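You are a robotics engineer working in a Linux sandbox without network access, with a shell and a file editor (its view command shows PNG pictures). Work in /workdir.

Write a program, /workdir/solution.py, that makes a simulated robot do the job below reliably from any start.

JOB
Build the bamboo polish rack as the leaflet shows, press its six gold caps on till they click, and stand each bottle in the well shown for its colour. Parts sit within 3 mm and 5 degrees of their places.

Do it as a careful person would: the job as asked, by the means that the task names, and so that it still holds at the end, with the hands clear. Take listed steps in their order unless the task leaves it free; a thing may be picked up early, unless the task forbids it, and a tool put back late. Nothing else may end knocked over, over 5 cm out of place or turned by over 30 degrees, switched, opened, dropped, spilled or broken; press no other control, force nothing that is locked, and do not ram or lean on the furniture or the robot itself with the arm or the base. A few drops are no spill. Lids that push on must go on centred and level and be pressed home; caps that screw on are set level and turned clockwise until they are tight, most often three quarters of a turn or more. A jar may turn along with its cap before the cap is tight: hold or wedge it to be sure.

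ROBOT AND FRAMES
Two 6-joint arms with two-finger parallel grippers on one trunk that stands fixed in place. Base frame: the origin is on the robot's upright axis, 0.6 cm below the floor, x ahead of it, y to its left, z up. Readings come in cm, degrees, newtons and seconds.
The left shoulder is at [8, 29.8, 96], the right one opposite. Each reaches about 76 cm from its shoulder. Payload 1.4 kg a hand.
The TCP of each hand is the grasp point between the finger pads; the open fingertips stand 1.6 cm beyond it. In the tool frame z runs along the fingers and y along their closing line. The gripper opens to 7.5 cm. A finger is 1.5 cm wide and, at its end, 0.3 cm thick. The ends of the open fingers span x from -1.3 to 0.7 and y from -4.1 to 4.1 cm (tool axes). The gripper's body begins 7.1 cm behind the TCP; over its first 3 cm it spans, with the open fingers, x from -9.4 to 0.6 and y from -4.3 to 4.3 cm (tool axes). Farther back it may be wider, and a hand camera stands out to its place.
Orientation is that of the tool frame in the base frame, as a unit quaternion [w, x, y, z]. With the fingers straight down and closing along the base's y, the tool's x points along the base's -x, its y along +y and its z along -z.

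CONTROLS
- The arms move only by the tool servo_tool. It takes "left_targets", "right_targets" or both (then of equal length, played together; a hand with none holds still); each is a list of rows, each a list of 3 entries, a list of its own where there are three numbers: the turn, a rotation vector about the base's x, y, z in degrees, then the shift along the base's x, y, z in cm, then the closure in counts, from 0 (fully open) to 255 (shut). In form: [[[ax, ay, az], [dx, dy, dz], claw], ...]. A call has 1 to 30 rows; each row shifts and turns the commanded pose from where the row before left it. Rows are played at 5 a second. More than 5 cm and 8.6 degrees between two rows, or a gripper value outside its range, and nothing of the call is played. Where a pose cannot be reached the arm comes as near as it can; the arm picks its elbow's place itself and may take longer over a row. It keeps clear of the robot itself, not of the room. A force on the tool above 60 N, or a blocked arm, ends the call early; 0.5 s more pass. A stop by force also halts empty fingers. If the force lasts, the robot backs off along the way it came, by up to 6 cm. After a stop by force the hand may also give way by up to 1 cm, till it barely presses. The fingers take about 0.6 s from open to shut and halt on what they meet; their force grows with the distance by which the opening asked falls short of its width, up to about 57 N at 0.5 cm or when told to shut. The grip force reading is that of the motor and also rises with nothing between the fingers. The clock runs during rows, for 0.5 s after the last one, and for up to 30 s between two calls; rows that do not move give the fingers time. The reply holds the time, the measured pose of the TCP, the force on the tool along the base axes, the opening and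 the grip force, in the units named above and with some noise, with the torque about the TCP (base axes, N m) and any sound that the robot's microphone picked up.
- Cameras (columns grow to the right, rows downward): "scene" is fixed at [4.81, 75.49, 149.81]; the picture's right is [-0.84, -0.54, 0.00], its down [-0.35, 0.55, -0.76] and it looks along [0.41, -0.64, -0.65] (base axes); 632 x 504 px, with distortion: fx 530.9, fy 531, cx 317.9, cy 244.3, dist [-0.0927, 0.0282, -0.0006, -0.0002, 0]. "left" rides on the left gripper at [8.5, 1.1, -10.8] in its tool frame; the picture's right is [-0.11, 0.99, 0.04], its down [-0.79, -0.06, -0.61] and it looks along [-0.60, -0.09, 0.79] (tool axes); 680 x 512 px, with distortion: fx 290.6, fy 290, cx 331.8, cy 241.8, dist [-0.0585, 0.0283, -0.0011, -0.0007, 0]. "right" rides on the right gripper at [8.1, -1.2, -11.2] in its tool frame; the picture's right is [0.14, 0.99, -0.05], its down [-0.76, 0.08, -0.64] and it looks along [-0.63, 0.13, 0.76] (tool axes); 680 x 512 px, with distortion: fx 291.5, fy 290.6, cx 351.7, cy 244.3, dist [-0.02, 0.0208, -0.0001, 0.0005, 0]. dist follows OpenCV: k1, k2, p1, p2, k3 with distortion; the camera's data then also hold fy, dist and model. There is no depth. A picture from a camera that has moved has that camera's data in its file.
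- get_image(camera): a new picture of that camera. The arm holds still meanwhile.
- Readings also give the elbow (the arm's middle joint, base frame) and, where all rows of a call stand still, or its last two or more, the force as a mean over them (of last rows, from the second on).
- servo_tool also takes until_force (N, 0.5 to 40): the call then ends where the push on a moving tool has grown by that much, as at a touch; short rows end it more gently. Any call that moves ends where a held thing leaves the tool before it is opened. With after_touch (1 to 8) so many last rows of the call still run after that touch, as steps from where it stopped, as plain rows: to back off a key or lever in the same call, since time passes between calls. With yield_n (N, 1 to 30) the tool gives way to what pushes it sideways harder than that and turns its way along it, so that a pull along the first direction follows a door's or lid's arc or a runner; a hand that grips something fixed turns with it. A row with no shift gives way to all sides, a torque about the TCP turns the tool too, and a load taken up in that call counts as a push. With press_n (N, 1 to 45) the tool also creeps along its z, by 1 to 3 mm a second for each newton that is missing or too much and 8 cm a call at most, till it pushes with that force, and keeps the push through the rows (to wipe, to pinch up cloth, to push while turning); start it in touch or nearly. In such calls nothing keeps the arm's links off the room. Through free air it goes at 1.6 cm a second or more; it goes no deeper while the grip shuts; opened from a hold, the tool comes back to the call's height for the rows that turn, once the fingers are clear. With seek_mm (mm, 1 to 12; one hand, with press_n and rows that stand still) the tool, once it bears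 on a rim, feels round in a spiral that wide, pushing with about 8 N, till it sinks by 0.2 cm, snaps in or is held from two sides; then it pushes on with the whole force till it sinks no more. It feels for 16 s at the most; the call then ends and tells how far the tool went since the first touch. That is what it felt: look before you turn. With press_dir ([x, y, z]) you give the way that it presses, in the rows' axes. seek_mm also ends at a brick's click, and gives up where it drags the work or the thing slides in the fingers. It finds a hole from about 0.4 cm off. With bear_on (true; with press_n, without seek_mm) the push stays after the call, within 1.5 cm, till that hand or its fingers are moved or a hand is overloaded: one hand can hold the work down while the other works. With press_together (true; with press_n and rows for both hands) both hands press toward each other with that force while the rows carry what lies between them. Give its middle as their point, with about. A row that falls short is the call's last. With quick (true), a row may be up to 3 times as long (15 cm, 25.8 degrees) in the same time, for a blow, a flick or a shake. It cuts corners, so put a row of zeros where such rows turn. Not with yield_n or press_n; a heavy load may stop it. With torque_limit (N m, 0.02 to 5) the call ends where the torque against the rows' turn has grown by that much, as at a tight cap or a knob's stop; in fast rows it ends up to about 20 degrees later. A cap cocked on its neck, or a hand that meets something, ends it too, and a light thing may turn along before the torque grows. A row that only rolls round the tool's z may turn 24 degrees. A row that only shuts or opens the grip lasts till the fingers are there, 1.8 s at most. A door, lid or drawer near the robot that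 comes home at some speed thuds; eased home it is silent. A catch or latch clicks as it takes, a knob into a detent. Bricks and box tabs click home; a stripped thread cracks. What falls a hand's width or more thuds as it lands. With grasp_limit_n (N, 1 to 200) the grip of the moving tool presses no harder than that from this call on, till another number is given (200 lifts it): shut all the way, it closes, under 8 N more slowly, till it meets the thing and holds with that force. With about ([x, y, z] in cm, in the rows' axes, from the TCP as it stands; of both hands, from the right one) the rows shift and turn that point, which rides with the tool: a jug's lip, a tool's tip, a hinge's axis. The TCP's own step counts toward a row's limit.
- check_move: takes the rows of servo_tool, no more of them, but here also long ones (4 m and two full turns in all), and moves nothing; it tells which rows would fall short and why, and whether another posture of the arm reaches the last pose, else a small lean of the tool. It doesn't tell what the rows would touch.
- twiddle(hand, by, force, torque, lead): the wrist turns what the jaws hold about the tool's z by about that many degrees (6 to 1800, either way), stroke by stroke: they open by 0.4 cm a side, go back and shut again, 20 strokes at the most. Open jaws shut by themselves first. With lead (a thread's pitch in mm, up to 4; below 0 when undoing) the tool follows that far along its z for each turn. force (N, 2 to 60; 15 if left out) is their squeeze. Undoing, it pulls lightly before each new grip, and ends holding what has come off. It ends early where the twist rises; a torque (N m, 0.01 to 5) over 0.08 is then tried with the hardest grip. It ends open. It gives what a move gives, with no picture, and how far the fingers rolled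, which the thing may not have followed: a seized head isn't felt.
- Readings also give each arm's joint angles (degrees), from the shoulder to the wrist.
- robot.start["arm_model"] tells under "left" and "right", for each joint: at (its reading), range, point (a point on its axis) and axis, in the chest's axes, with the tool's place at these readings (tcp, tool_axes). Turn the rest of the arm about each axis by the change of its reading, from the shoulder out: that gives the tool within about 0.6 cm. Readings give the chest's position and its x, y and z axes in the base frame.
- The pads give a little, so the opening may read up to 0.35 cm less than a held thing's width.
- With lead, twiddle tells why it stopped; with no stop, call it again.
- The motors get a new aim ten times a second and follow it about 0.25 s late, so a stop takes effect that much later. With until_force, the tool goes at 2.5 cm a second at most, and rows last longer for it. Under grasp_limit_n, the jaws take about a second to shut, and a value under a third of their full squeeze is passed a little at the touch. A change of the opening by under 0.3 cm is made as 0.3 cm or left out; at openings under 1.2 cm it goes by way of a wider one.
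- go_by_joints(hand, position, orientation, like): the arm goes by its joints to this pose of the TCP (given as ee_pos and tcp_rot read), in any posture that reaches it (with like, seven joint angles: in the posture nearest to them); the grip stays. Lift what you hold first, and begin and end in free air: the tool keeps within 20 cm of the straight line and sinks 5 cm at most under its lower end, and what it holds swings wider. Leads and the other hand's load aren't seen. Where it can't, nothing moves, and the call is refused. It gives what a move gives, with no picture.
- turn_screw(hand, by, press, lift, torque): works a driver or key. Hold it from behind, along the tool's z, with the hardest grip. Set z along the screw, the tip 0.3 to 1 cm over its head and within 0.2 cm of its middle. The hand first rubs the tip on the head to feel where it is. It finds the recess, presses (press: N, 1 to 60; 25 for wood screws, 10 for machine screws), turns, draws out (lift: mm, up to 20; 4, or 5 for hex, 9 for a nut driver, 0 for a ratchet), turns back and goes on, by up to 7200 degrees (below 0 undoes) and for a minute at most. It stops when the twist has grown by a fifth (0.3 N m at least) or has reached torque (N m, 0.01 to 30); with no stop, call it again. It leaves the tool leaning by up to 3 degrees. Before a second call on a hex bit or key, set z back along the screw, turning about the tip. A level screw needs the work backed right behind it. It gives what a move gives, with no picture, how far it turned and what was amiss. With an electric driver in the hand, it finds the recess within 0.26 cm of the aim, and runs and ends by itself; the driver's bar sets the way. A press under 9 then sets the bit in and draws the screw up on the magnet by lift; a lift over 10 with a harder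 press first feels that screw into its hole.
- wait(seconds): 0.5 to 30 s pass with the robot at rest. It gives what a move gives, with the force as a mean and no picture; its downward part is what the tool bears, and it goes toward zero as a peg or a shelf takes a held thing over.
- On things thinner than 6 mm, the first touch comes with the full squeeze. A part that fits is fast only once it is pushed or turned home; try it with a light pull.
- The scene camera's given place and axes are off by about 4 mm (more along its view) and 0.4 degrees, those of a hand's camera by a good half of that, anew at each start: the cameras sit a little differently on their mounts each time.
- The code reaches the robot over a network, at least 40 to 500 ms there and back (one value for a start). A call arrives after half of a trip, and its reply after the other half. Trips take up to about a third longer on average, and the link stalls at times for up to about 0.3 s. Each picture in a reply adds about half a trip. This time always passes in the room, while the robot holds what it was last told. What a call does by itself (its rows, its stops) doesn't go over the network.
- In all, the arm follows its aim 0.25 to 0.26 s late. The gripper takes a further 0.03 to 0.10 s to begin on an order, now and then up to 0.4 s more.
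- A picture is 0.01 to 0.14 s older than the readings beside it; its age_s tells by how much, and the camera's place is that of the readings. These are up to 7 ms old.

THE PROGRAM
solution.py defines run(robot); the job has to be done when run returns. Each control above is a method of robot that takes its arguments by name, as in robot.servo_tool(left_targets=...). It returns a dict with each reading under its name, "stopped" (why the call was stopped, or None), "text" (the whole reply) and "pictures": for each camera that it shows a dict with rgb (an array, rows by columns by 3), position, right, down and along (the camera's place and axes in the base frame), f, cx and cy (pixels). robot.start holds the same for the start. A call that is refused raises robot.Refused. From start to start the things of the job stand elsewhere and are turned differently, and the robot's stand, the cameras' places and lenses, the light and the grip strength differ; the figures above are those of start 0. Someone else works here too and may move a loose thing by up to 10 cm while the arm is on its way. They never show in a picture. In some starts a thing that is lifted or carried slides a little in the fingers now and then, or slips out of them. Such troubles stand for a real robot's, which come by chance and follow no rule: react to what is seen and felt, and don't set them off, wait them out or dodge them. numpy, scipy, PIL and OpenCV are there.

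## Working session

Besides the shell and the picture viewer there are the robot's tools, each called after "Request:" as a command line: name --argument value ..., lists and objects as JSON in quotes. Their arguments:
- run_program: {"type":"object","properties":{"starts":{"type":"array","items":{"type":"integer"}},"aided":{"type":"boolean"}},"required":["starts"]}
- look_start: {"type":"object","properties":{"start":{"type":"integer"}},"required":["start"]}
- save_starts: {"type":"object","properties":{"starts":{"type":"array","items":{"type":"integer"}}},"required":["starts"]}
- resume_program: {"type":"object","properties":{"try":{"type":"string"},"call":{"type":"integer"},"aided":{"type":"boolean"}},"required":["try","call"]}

Start 0 reads:
clock: 0.0
left_ee_pos: [29.14, 26.86, 97.03]
left_tcp_rot: [0.002, -0.001, 1.0, 0.005]
left_force: [0.7, -0.2, 0.2]
left_ft_torque: [-0.03, 0.0, 0.01]
left_grip_width: 7.49
left_grasp_force: 0.1
left_joint angles: [6.8, 1.0, 0.0, 105.8, 73.1, 90.5, 6.9]
left_elbow: [8.4, 29.7, 122.42]
right_ee_pos: [29.84, -40.29, 97.0]
right_tcp_rot: [0.0, 0.0, 1.0, -0.004]
right_force: [0.2, -0.2, 0.2]
right_ft_torque: [-0.02, 0.03, -0.03]
right_grip_width: 7.49
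right_grasp_force: 0.0
right_joint angles: [-19.7, 6.0, 0.0, 100.5, 73.3, 90.5, -19.8]
right_elbow: [10.5, -31.61, 122.32]
chest position: [0.01, 0.02, 96.01]
chest axes: [[1.0, -0.0001, 0.0], [0.0001, 1.0, 0.0], [0.0, 0.0, 1.0]]
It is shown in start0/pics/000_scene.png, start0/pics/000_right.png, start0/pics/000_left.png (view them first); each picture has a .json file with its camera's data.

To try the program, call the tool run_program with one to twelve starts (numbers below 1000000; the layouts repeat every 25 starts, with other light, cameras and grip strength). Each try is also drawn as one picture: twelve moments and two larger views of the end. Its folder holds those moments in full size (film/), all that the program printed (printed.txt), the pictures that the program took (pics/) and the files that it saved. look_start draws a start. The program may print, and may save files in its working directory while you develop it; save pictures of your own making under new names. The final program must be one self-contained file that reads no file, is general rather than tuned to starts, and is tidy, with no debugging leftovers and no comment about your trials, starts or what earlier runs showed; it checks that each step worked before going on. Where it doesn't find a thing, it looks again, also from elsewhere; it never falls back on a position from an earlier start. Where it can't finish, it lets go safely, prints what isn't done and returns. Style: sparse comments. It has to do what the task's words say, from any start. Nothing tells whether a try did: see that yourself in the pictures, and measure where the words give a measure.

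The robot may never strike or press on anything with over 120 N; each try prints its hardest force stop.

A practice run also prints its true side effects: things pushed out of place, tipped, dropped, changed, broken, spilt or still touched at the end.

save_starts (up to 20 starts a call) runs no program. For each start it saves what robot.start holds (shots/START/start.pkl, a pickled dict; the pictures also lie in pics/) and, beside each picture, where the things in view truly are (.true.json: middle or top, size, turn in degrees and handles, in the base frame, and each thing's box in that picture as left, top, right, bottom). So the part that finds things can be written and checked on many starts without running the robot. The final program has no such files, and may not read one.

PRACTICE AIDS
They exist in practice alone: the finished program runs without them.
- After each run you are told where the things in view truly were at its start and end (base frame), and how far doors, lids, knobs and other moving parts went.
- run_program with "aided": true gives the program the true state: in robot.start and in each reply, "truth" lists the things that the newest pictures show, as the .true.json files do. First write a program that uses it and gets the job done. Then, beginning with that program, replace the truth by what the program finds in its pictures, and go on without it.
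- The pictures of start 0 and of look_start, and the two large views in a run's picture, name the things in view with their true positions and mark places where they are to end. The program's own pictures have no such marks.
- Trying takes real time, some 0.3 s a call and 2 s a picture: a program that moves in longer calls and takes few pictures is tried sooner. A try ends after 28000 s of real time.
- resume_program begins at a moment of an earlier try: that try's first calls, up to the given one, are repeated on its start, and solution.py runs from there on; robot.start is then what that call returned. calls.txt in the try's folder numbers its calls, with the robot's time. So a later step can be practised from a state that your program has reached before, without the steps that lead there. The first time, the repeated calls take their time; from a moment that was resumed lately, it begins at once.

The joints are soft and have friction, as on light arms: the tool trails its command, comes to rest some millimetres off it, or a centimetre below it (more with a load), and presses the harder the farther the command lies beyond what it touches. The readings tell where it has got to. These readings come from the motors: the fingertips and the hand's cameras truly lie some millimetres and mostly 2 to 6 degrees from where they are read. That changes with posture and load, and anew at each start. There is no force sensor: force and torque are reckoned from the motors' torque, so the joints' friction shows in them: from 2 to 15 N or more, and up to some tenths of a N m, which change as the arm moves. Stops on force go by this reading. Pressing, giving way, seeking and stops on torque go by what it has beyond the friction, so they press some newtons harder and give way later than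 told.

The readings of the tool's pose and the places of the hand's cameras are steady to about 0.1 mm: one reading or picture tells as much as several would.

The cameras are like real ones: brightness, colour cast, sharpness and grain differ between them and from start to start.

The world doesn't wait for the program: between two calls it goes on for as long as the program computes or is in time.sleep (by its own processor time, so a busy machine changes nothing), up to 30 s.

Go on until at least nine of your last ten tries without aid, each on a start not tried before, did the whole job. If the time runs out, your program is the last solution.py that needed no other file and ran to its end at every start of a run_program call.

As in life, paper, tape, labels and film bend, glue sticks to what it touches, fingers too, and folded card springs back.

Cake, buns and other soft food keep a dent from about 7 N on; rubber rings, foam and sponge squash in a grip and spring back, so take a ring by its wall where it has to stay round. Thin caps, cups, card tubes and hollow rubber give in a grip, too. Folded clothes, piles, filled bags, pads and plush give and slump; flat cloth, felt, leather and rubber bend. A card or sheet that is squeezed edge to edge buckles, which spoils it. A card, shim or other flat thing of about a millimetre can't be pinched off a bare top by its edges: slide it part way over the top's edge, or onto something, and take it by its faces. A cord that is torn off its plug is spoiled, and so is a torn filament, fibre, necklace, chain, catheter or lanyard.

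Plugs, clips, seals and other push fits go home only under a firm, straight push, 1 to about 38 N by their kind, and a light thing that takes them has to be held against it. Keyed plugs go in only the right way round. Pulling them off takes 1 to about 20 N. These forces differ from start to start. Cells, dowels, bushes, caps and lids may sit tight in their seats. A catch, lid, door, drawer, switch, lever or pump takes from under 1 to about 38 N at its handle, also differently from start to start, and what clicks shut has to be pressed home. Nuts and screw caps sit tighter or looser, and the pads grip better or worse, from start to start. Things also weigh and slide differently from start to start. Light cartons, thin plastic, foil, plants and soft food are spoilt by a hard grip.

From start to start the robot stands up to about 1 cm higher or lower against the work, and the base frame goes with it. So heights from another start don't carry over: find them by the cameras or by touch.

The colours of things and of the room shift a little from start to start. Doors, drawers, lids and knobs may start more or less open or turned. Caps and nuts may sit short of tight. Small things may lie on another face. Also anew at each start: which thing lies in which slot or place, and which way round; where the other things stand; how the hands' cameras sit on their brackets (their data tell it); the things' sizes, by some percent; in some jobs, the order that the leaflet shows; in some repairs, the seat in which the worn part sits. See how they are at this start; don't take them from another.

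```bash
cd /workdir && ls -laR . | head -50 && cat start0/pics/*.json
```

```text
.:
total 16
drwxr-xr-x  4 agent agent 4096 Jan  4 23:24 .
drwxr-xr-x 22 root  root  4096 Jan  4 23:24 ..
drwxr-xr-x  2 agent agent 4096 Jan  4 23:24 pics
drwxr-xr-x  3 agent agent 4096 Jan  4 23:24 start0

./pics:
total 8
drwxr-xr-x 2 agent agent 4096 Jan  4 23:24 .
drwxr-xr-x 4 agent agent 4096 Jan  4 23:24 ..

./start0:
total 12
drwxr-xr-x 3 agent agent 4096 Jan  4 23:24 .
drwxr-xr-x 4 agent agent 4096 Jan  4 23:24 ..
drwxr-xr-x 2 agent agent 4096 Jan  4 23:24 pics

./start0/pics:
total 1396
drwxr-xr-x 2 agent agent   4096 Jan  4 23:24 .
drwxr-xr-x 3 agent agent   4096 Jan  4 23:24 ..
-rw-r--r-- 1 agent agent    277 Jan  1  1970 000_left.json
-rw-r--r-- 1 agent agent 530836 Jan  1  1970 000_left.png
-rw-r--r-- 1 agent agent    273 Jan  1  1970 000_right.json
-rw-r--r-- 1 agent agent 412886 Jan  1  1970 000_right.png
-rw-r--r-- 1 agent agent    276 Jan  1  1970 000_scene.json
-rw-r--r-- 1 agent agent 460431 Jan  1  1970 000_scene.png
{"position": [20.61, 27.98, 107.76], "right": [0.1065, 0.994, -0.0252], "down": [0.7908, -0.0693, 0.6081], "along": [0.6027, -0.0846, -0.7935], "f": 290.6, "cx": 331.8, "cy": 241.8, "fy": 290.0, "dist": [-0.0585, 0.0283, -0.0011, -0.0007, 0], "model": "radial", "age_s": 0.089}{"position": [21.57, -41.45, 108.14], "right": [-0.1425, 0.9889, 0.0423], "down": [0.7616, 0.0823, 0.6429], "along": [0.6322, 0.1238, -0.7649], "f": 291.5, "cx": 351.7, "cy": 244.3, "fy": 290.6, "dist": [-0.02, 0.0208, -0.0001, 0.0005, 0], "model": "radial", "age_s": 0.11}{"position": [4.81, 75.49, 149.81], "right": [-0.8397, -0.5431, 0.0], "down": [-0.3528, 0.5455, -0.7602], "along": [0.4129, -0.6383, -0.6497], "f": 530.9, "cx": 317.9, "cy": 244.3, "fy": 531.0, "dist": [-0.0927, 0.0282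, -0.0006, -0.0002, 0], "model": "radial", "age_s": 0.093}
```

View /workdir/start0/pics/000_scene.png

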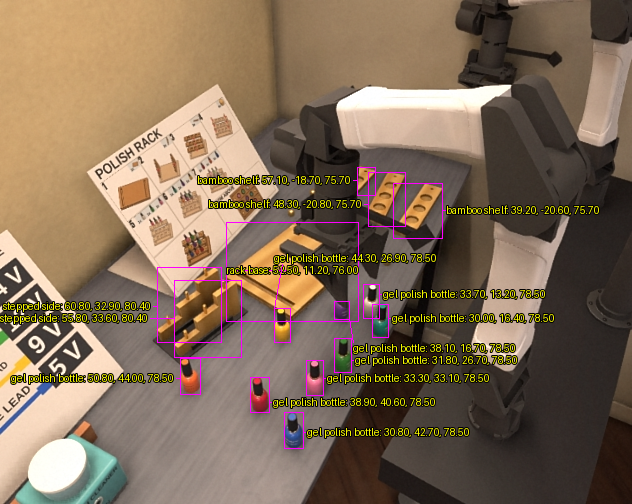

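View /workdir/start0/pics/000_right.png

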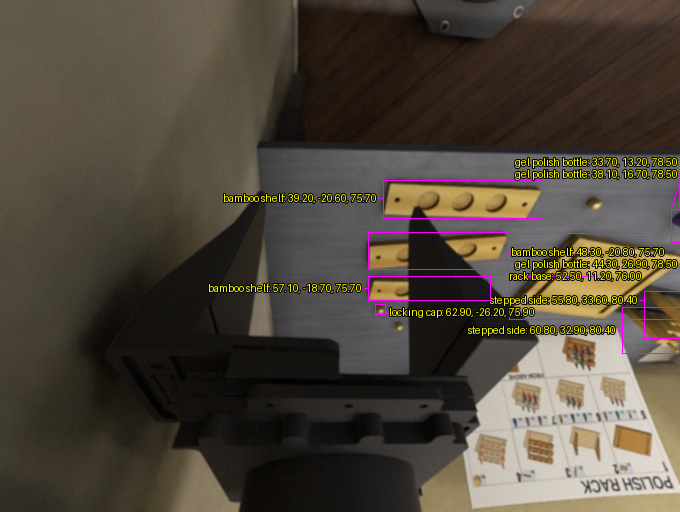

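View /workdir/start0/pics/000_left.png

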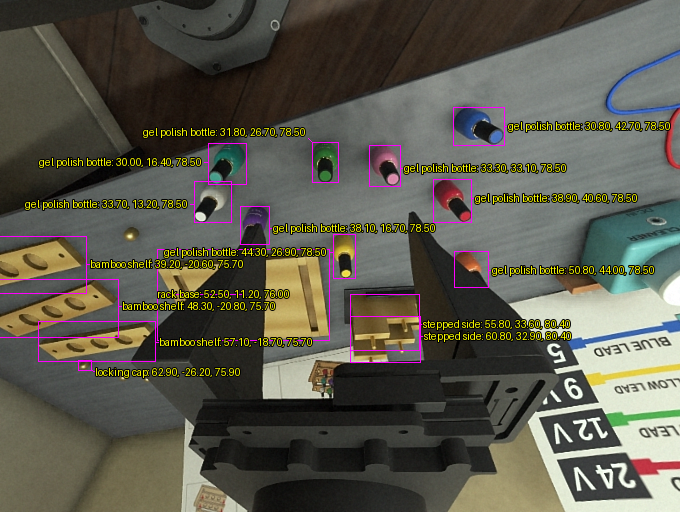

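Request:
save_starts --starts '[0,1,2,3,4,5,6,7,8,9,10,11]'

```text
shots/0: start.pkl, pics/000_scene.true.json, pics/000_right.true.json, pics/000_left.true.json
shots/1: start.pkl, pics/000_scene.true.json, pics/000_right.true.json, pics/000_left.true.json
shots/2: start.pkl, pics/000_scene.true.json, pics/000_right.true.json, pics/000_left.true.json
shots/3: start.pkl, pics/000_scene.true.json, pics/000_right.true.json, pics/000_left.true.json
shots/4: start.pkl, pics/000_scene.true.json, pics/000_right.true.json, pics/000_left.true.json
shots/5: start.pkl, pics/000_scene.true.json, pics/000_right.true.json, pics/000_left.true.json
shots/6: start.pkl, pics/000_scene.true.json, pics/000_right.true.json, pics/000_left.true.json
shots/7: start.pkl, pics/000_scene.true.json, pics/000_right.true.json, pics/000_left.true.json
shots/8: start.pkl, pics/000_scene.true.json, pics/000_right.true.json, pics/000_left.true.json
shots/9: start.pkl, pics/000_scene.true.json, pics/000_right.true.json, pics/000_left.true.json
shots/10: start.pkl, pics/000_scene.true.json, pics/000_right.true.json, pics/000_left.true.json
shots/11: start.pkl, pics/000_scene.true.json, pics/000_right.true.json, pics/000_left.true.json
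```

Request:
look_start --start 1

```text
clock: 0.0
left_ee_pos: [34.23, 19.81, 95.71]
left_tcp_rot: [0.001, -0.001, 1.0, 0.002]
left_force: [0.6, 0.0, 0.2]
left_ft_torque: [0.03, 0.02, -0.01]
left_grip_width: 7.5
left_grasp_force: 0.0
left_joint angles: [17.5, 15.4, 0.0, 92.2, 72.4, 90.2, 17.5]
left_elbow: [14.6, 27.3, 121.5]
right_ee_pos: [26.85, -45.71, 95.55]
right_tcp_rot: [-0.001, 0.0, 1.0, -0.007]
right_force: [-0.2, -0.1, -0.1]
right_ft_torque: [0.0, 0.02, 0.0]
right_grip_width: 7.5
right_grasp_force: 0.1
right_joint angles: [-31.5, 5.4, 0.0, 104.5, 69.7, 90.7, -31.5]
right_elbow: [9.9, -32.41, 122.31]
chest position: [-0.02, 0.01, 96.0]
chest axes: [[1.0, 0.0003, 0.0], [-0.0003, 1.0, 0.0], [0.0, 0.0, 1.0]]
pictures: runs/002_start1/pics/000_scene.png, runs/002_start1/pics/000_right.png, runs/002_start1/pics/000_left.png
```

```bash
cd /workdir && cat shots/0/pics/000_scene.true.json; echo; cat shots/0/pics/000_right.true.json; echo; python3 -c "
import pickle
d=pickle.load(open('shots/0/start.pkl','rb'))
for k,v in d.items():
    if k!='pictures': print(k,v)
print(d['pictures']['scene'].keys())
"; nproc; free -g; python3 -V; python3 -c "import cv2,scipy,numpy;print(cv2.__version__,scipy.__version__,numpy.__version__)"; pip list 2>/dev/null
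```

```text
{"time_s": 0.0, "things": [{"name": "rack base", "centre": [52.5, 11.2, 76.0], "size": [22.7, 17.3, 1.6], "yaw": -95.0, "tilt": 0, "foot_top_z": [75.1, 76.8], "box": [226, 222, 358, 321]}, {"name": "stepped side", "centre": [55.8, 33.6, 80.4], "size": [1.2, 14.4, 9.6], "yaw": 172.0, "tilt": 0, "foot_top_z": [75.6, 85.2], "box": [174, 280, 241, 357]}, {"name": "stepped side", "centre": [60.8, 32.9, 80.4], "size": [1.2, 14.4, 9.6], "yaw": 172.0, "tilt": 0, "foot_top_z": [75.6, 85.2], "box": [157, 267, 221, 342]}, {"name": "bamboo shelf", "centre": [39.2, -20.6, 75.7], "size": [20.8, 4.5, 1.2], "yaw": -85.0, "tilt": 0, "foot_top_z": [75.1, 76.3], "box": [393, 183, 442, 238]}, {"name": "gel polish bottle", "centre": [30.8, 42.7, 78.5], "size": [2.8, 2.8, 6.7], "yaw": -165.0, "tilt": 0, "foot_top_z": [75.1, 81.9], "box": [284, 412, 303, 448]}, {"name": "gel polish bottle", "centre": [50.8, 44.0, 78.5], "size": [2.8, 2.8, 6.7], "yaw": -157.0, "tilt": 0, "foot_top_z": [75.1, 81.9], "box": [180, 358, 200, 394]}, {"name": "gel polish bottle", "centre": [38.9, 40.6, 78.5], "size": [2.8, 2.8, 6.7], "yaw": 64.0, "tilt": 0, "foot_top_z": [75.1, 81.9], "box": [250, 377, 269, 412]}, {"name": "bamboo shelf", "centre": [48.3, -20.8, 75.7], "size": [20.8, 4.5, 1.2], "yaw": -79.0, "tilt": 0, "foot_top_z": [75.1, 76.3], "box": [368, 172, 405, 226]}, {"name": "gel polish bottle", "centre": [44.3, 26.9, 78.5], "size": [2.8, 2.8, 6.7], "yaw": 14.0, "tilt": 0, "foot_top_z": [75.1, 81.9], "box": [274, 308, 290, 342]}, {"name": "gel polish bottle", "centre": [38.1, 16.7, 78.5], "size": [2.8, 2.8, 6.7], "yaw": -96.0, "tilt": 0, "foot_top_z": [75.1, 81.9], "box": [334, 301, 349, 319]}, {"name": "gel polish bottle", "centre": [30.0, 16.4, 78.5], "size": [2.8, 2.8, 6.7], "yaw": -70.0, "tilt":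 0, "foot_top_z": [75.1, 81.9], "box": [372, 304, 388, 337]}, {"name": "bamboo shelf", "centre": [57.1, -18.7, 75.7], "size": [20.8, 4.5, 1.2], "yaw": -88.0, "tilt": 0, "foot_top_z": [75.1, 76.3], "box": [357, 167, 375, 195]}, {"name": "gel polish bottle", "centre": [33.3, 33.1, 78.5], "size": [2.8, 2.8, 6.7], "yaw": 95.0, "tilt": 0, "foot_top_z": [75.1, 81.9], "box": [306, 360, 323, 395]}, {"name": "gel polish bottle", "centre": [31.8, 26.7, 78.5], "size": [2.8, 2.8, 6.7], "yaw": -74.0, "tilt": 0, "foot_top_z": [75.1, 81.9], "box": [334, 338, 351, 372]}, {"name": "gel polish bottle", "centre": [33.7, 13.2, 78.5], "size": [2.8, 2.8, 6.7], "yaw": -72.0, "tilt": 0, "foot_top_z": [75.1, 81.9], "box": [363, 284, 379, 318]}, {"name": "locking cap", "centre": [62.9, -26.2, 75.9], "size": [1.5, 1.5, 1.5], "yaw": 175.0, "tilt": 0, "foot_top_z": [75.1, 76.6]}]}
{"time_s": 0.0, "things": [{"name": "rack base", "centre": [52.5, 11.2, 76.0], "size": [22.7, 17.3, 1.6], "yaw": -95.0, "tilt": 0, "foot_top_z": [75.1, 76.8], "box": [509, 233, 686, 319]}, {"name": "stepped side", "centre": [55.8, 33.6, 80.4], "size": [1.2, 14.4, 9.6], "yaw": 172.0, "tilt": 0, "foot_top_z": [75.6, 85.2], "box": [644, 291, 715, 338]}, {"name": "stepped side", "centre": [60.8, 32.9, 80.4], "size": [1.2, 14.4, 9.6], "yaw": 172.0, "tilt": 0, "foot_top_z": [75.6, 85.2], "box": [622, 307, 688, 353]}, {"name": "bamboo shelf", "centre": [39.2, -20.6, 75.7], "size": [20.8, 4.5, 1.2], "yaw": -85.0, "tilt": 0, "foot_top_z": [75.1, 76.3], "box": [383, 180, 541, 218]}, {"name": "gel polish bottle", "centre": [30.8, 42.7, 78.5], "size": [2.8, 2.8, 6.7], "yaw": -165.0, "tilt": 0, "foot_top_z": [75.1, 81.9]}, {"name": "gel polish bottle", "centre": [50.8, 44.0, 78.5], "size": [2.8, 2.8, 6.7], "yaw": -157.0, "tilt": 0, "foot_top_z":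 [75.1, 81.9]}, {"name": "gel polish bottle", "centre": [38.9, 40.6, 78.5], "size": [2.8, 2.8, 6.7], "yaw": 64.0, "tilt": 0, "foot_top_z": [75.1, 81.9]}, {"name": "bamboo shelf", "centre": [48.3, -20.8, 75.7], "size": [20.8, 4.5, 1.2], "yaw": -79.0, "tilt": 0, "foot_top_z": [75.1, 76.3], "box": [368, 232, 507, 269]}, {"name": "gel polish bottle", "centre": [44.3, 26.9, 78.5], "size": [2.8, 2.8, 6.7], "yaw": 14.0, "tilt": 0, "foot_top_z": [75.1, 81.9], "box": [687, 245, 717, 270]}, {"name": "gel polish bottle", "centre": [38.1, 16.7, 78.5], "size": [2.8, 2.8, 6.7], "yaw": -96.0, "tilt": 0, "foot_top_z": [75.1, 81.9], "box": [671, 209, 717, 242]}, {"name": "gel polish bottle", "centre": [30.0, 16.4, 78.5], "size": [2.8, 2.8, 6.7], "yaw": -70.0, "tilt": 0, "foot_top_z": [75.1, 81.9]}, {"name": "bamboo shelf", "centre": [57.1, -18.7, 75.7], "size": [20.8, 4.5, 1.2], "yaw": -88.0, "tilt": 0, "foot_top_z": [75.1, 76.3], "box": [368, 276, 490, 300]}, {"name": "gel polish bottle", "centre": [33.3, 33.1, 78.5], "size": [2.8, 2.8, 6.7], "yaw": 95.0, "tilt": 0, "foot_top_z": [75.1, 81.9]}, {"name": "gel polish bottle", "centre": [31.8, 26.7, 78.5], "size": [2.8, 2.8, 6.7], "yaw": -74.0, "tilt": 0, "foot_top_z": [75.1, 81.9]}, {"name": "gel polish bottle", "centre": [33.7, 13.2, 78.5], "size": [2.8, 2.8, 6.7], "yaw": -72.0, "tilt": 0, "foot_top_z": [75.1, 81.9], "box": [679, 180, 717, 209]}, {"name": "locking cap", "centre": [62.9, -26.2, 75.9], "size": [1.5, 1.5, 1.5], "yaw": 175.0, "tilt": 0, "foot_top_z": [75.1, 76.6], "box": [375, 304, 385, 314]}]}
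stopped None
text clock: 0.0
left_ee_pos: [29.14, 26.86, 97.03]
left_tcp_rot: [0.002, -0.001, 1.0, 0.005]
left_force: [0.7, -0.2, 0.2]
left_ft_torque: [-0.03, 0.0, 0.01]
left_grip_width: 7.49
left_grasp_force: 0.1
left_joint angles: [6.8, 1.0, 0.0, 105.8, 73.1, 90.5, 6.9]
left_elbow: [8.4, 29.7, 122.42]
right_ee_pos: [29.84, -40.29, 97.0]
right_tcp_rot: [0.0, 0.0, 1.0, -0.004]
right_force: [0.2, -0.2, 0.2]
right_ft_torque: [-0.02, 0.03, -0.03]
right_grip_width: 7.49
right_grasp_force: 0.0
right_joint angles: [-19.7, 6.0, 0.0, 100.5, 73.3, 90.5, -19.8]
right_elbow: [10.5, -31.61, 122.32]
chest position: [0.01, 0.02, 96.01]
chest axes: [[1.0, -0.0001, 0.0], [0.0001, 1.0, 0.0], [0.0, 0.0, 1.0]]
clock 0.0
left_ee_pos [29.14, 26.86, 97.03]
left_tcp_rot [0.002, -0.001, 1.0, 0.005]
left_force [0.7, -0.2, 0.2]
left_ft_torque [-0.03, 0.0, 0.01]
left_grip_width 7.49
left_grasp_force 0.1
left_joint angles [6.8, 1.0, 0.0, 105.8, 73.1, 90.5, 6.9]
left_elbow [8.4, 29.7, 122.42]
right_ee_pos [29.84, -40.29, 97.0]
right_tcp_rot [0.0, 0.0, 1.0, -0.004]
right_force [0.2, -0.2, 0.2]
right_ft_torque [-0.02, 0.03, -0.03]
right_grip_width 7.49
right_grasp_force 0.0
right_joint angles [-19.7, 6.0, 0.0, 100.5, 73.3, 90.5, -19.8]
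right_elbow [10.5, -31.61, 122.32]
chest position [0.01, 0.02, 96.01]
chest axes [[1.0, -0.0001, 0.0], [0.0001, 1.0, 0.0], [0.0, 0.0, 1.0]]
arm_model {'left': {'at': [6.76, 0.97, 0.0, 105.76, 73.08, 90.48, 6.87], 'range': [[-148.0, 173.0], [-88.0, 118.0], [0.0, 0.0], [2.0, 175.0], [-88.0, 88.0], [2.0, 178.0], [-118.0, 118.0]], 'point': [[6.0, 30.0, -4.09], [7.99, 29.76, 0.0], [7.99, 29.76, 0.0], [8.43, 29.71, 26.4], [33.45, 26.74, 25.09], [37.39, 26.28, 17.7], [33.49, 26.77, 14.16]], 'axis': [[0.0, 0.0, -1.0], [0.1177, 0.993, 0.0], [0.0, 0.0, 0.0], [0.1177, 0.993, 0.0], [0.1177, 0.993, 0.0], [0.993, -0.1177, 0.0032], [-0.0042, -0.008, 1.0]], 'slides': [False, False, False, False, False, False, False], 'tcp': [29.14, 26.87, 1.04], 'tool_axes': [[-1.0, -0.0019, -0.0042], [-0.0019, 1.0, 0.008], [0.0042, 0.008, -1.0]]}, 'right': {'at': [-19.72, 6.04, 0.0, 100.49, 73.26, 90.5, -19.77], 'range': [[-148.0, 173.0], [-88.0, 118.0], [0.0, 0.0], [2.0, 175.0], [-88.0, 88.0], [2.0, 178.0], [-118.0, 118.0]], 'point': [[6.0, -30.0, -4.09], [7.88, -30.67, 0.0], [7.88, -30.67, 0.0], [10.5, -31.61, 26.25], [34.22, -40.11, 25.04], [37.96, -41.46, 17.65], [34.24, -40.16, 14.11]], 'axis': [[0.0, 0.0, 1.0], [0.3375, 0.9413, 0.0], [0.0, 0.0, 0.0], [0.3375, 0.9413, 0.0], [0.3375, 0.9413, 0.0], [-0.9413, 0.3375, -0.0037], [0.0005, -0.0095, -1.0]], 'slides': [False, False, False, False, False, False, False], 'tcp': [29.85, -40.29, 1.0], 'tool_axes': [[-1.0, -0.0008, -0.0005], [-0.0008, 1.0, -0.0095], [0.0005, -0.0095, -1.0]]}}
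dict_keys(['position', 'right', 'down', 'along', 'f', 'cx', 'cy', 'fy', 'dist', 'model', 'age_s', 'rgb'])
2
               total        used        free      shared  buff/cache   available
Mem:               3           0           3           0           0           3
Swap:              0           0           0
Python 3.13.15
4.12.0 1.16.1 2.3.5
```

View /workdir/runs/002_start1/pics/000_scene.png

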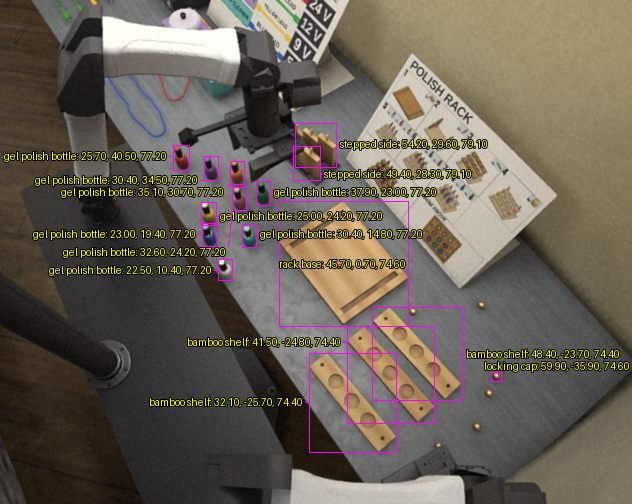

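View /workdir/runs/002_start1/pics/000_left.png

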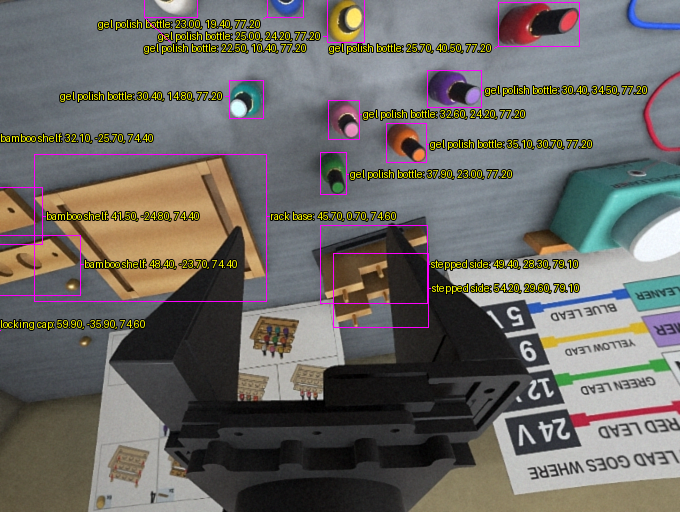

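View /workdir/runs/002_start1/pics/000_right.png

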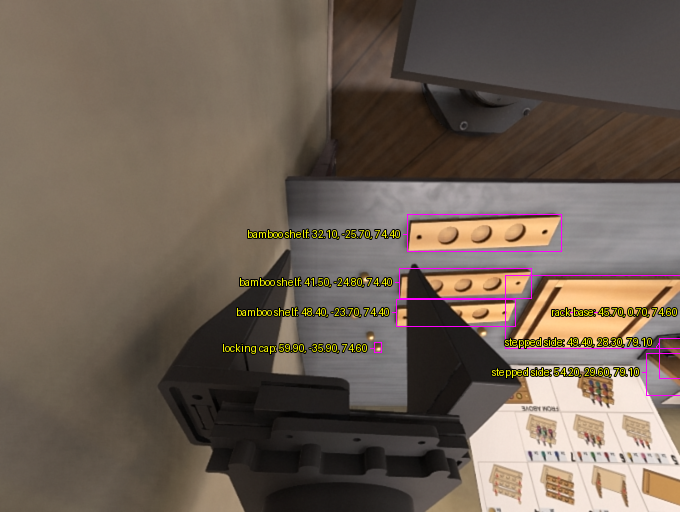

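Request:
save_starts --starts '[12,13,14,15,16,17,18,19,20,21,22,23,24]'

```text
shots/12: start.pkl, pics/000_scene.true.json, pics/000_right.true.json, pics/000_left.true.json
shots/13: start.pkl, pics/000_scene.true.json, pics/000_right.true.json, pics/000_left.true.json
shots/14: start.pkl, pics/000_scene.true.json, pics/000_right.true.json, pics/000_left.true.json
shots/15: start.pkl, pics/000_scene.true.json, pics/000_right.true.json, pics/000_left.true.json
shots/16: start.pkl, pics/000_scene.true.json, pics/000_right.true.json, pics/000_left.true.json
shots/17: start.pkl, pics/000_scene.true.json, pics/000_right.true.json, pics/000_left.true.json
shots/18: start.pkl, pics/000_scene.true.json, pics/000_right.true.json, pics/000_left.true.json
shots/19: start.pkl, pics/000_scene.true.json, pics/000_right.true.json, pics/000_left.true.json
shots/20: start.pkl, pics/000_scene.true.json, pics/000_right.true.json, pics/000_left.true.json
shots/21: start.pkl, pics/000_scene.true.json, pics/000_right.true.json, pics/000_left.true.json
shots/22: start.pkl, pics/000_scene.true.json, pics/000_right.true.json, pics/000_left.true.json
shots/23: start.pkl, pics/000_scene.true.json, pics/000_right.true.json, pics/000_left.true.json
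shots/24: start.pkl, pics/000_scene.true.json, pics/000_right.true.json, pics/000_left.true.json
```

```bash
cd /workdir && mkdir -p v && cat > mont.py <<'E'
import sys,cv2,numpy as np
def mont(ims,cols,out,scale=1.0):
    h=max(i.shape[0] for i in ims); w=max(i.shape[1] for i in ims)
    rows=(len(ims)+cols-1)//cols
    M=np.zeros((rows*h,cols*w,3),np.uint8)
    for k,i in enumerate(ims):
        r,c=divmod(k,cols); M[r*h:r*h+i.shape[0],c*w:c*w+i.shape[1]]=i
    if scale!=1: M=cv2.resize(M,None,fx=scale,fy=scale,interpolation=cv2.INTER_AREA if scale<1 else cv2.INTER_CUBIC)
    cv2.imwrite(out,M)
if __name__=='__main__':
    out,cols,scale=sys.argv[1],int(sys.argv[2]),float(sys.argv[3])
    mont([cv2.imread(f) for f in sys.argv[4:]],cols,out,scale)
E
python3 mont.py v/m1.png 3 1 shots/{0,1,2,3,4,5}/pics/000_scene.png; python3 mont.py v/m2.png 3 1 shots/{6,7,8,9,10,11}/pics/000_scene.png
```

```text
(no output)
```

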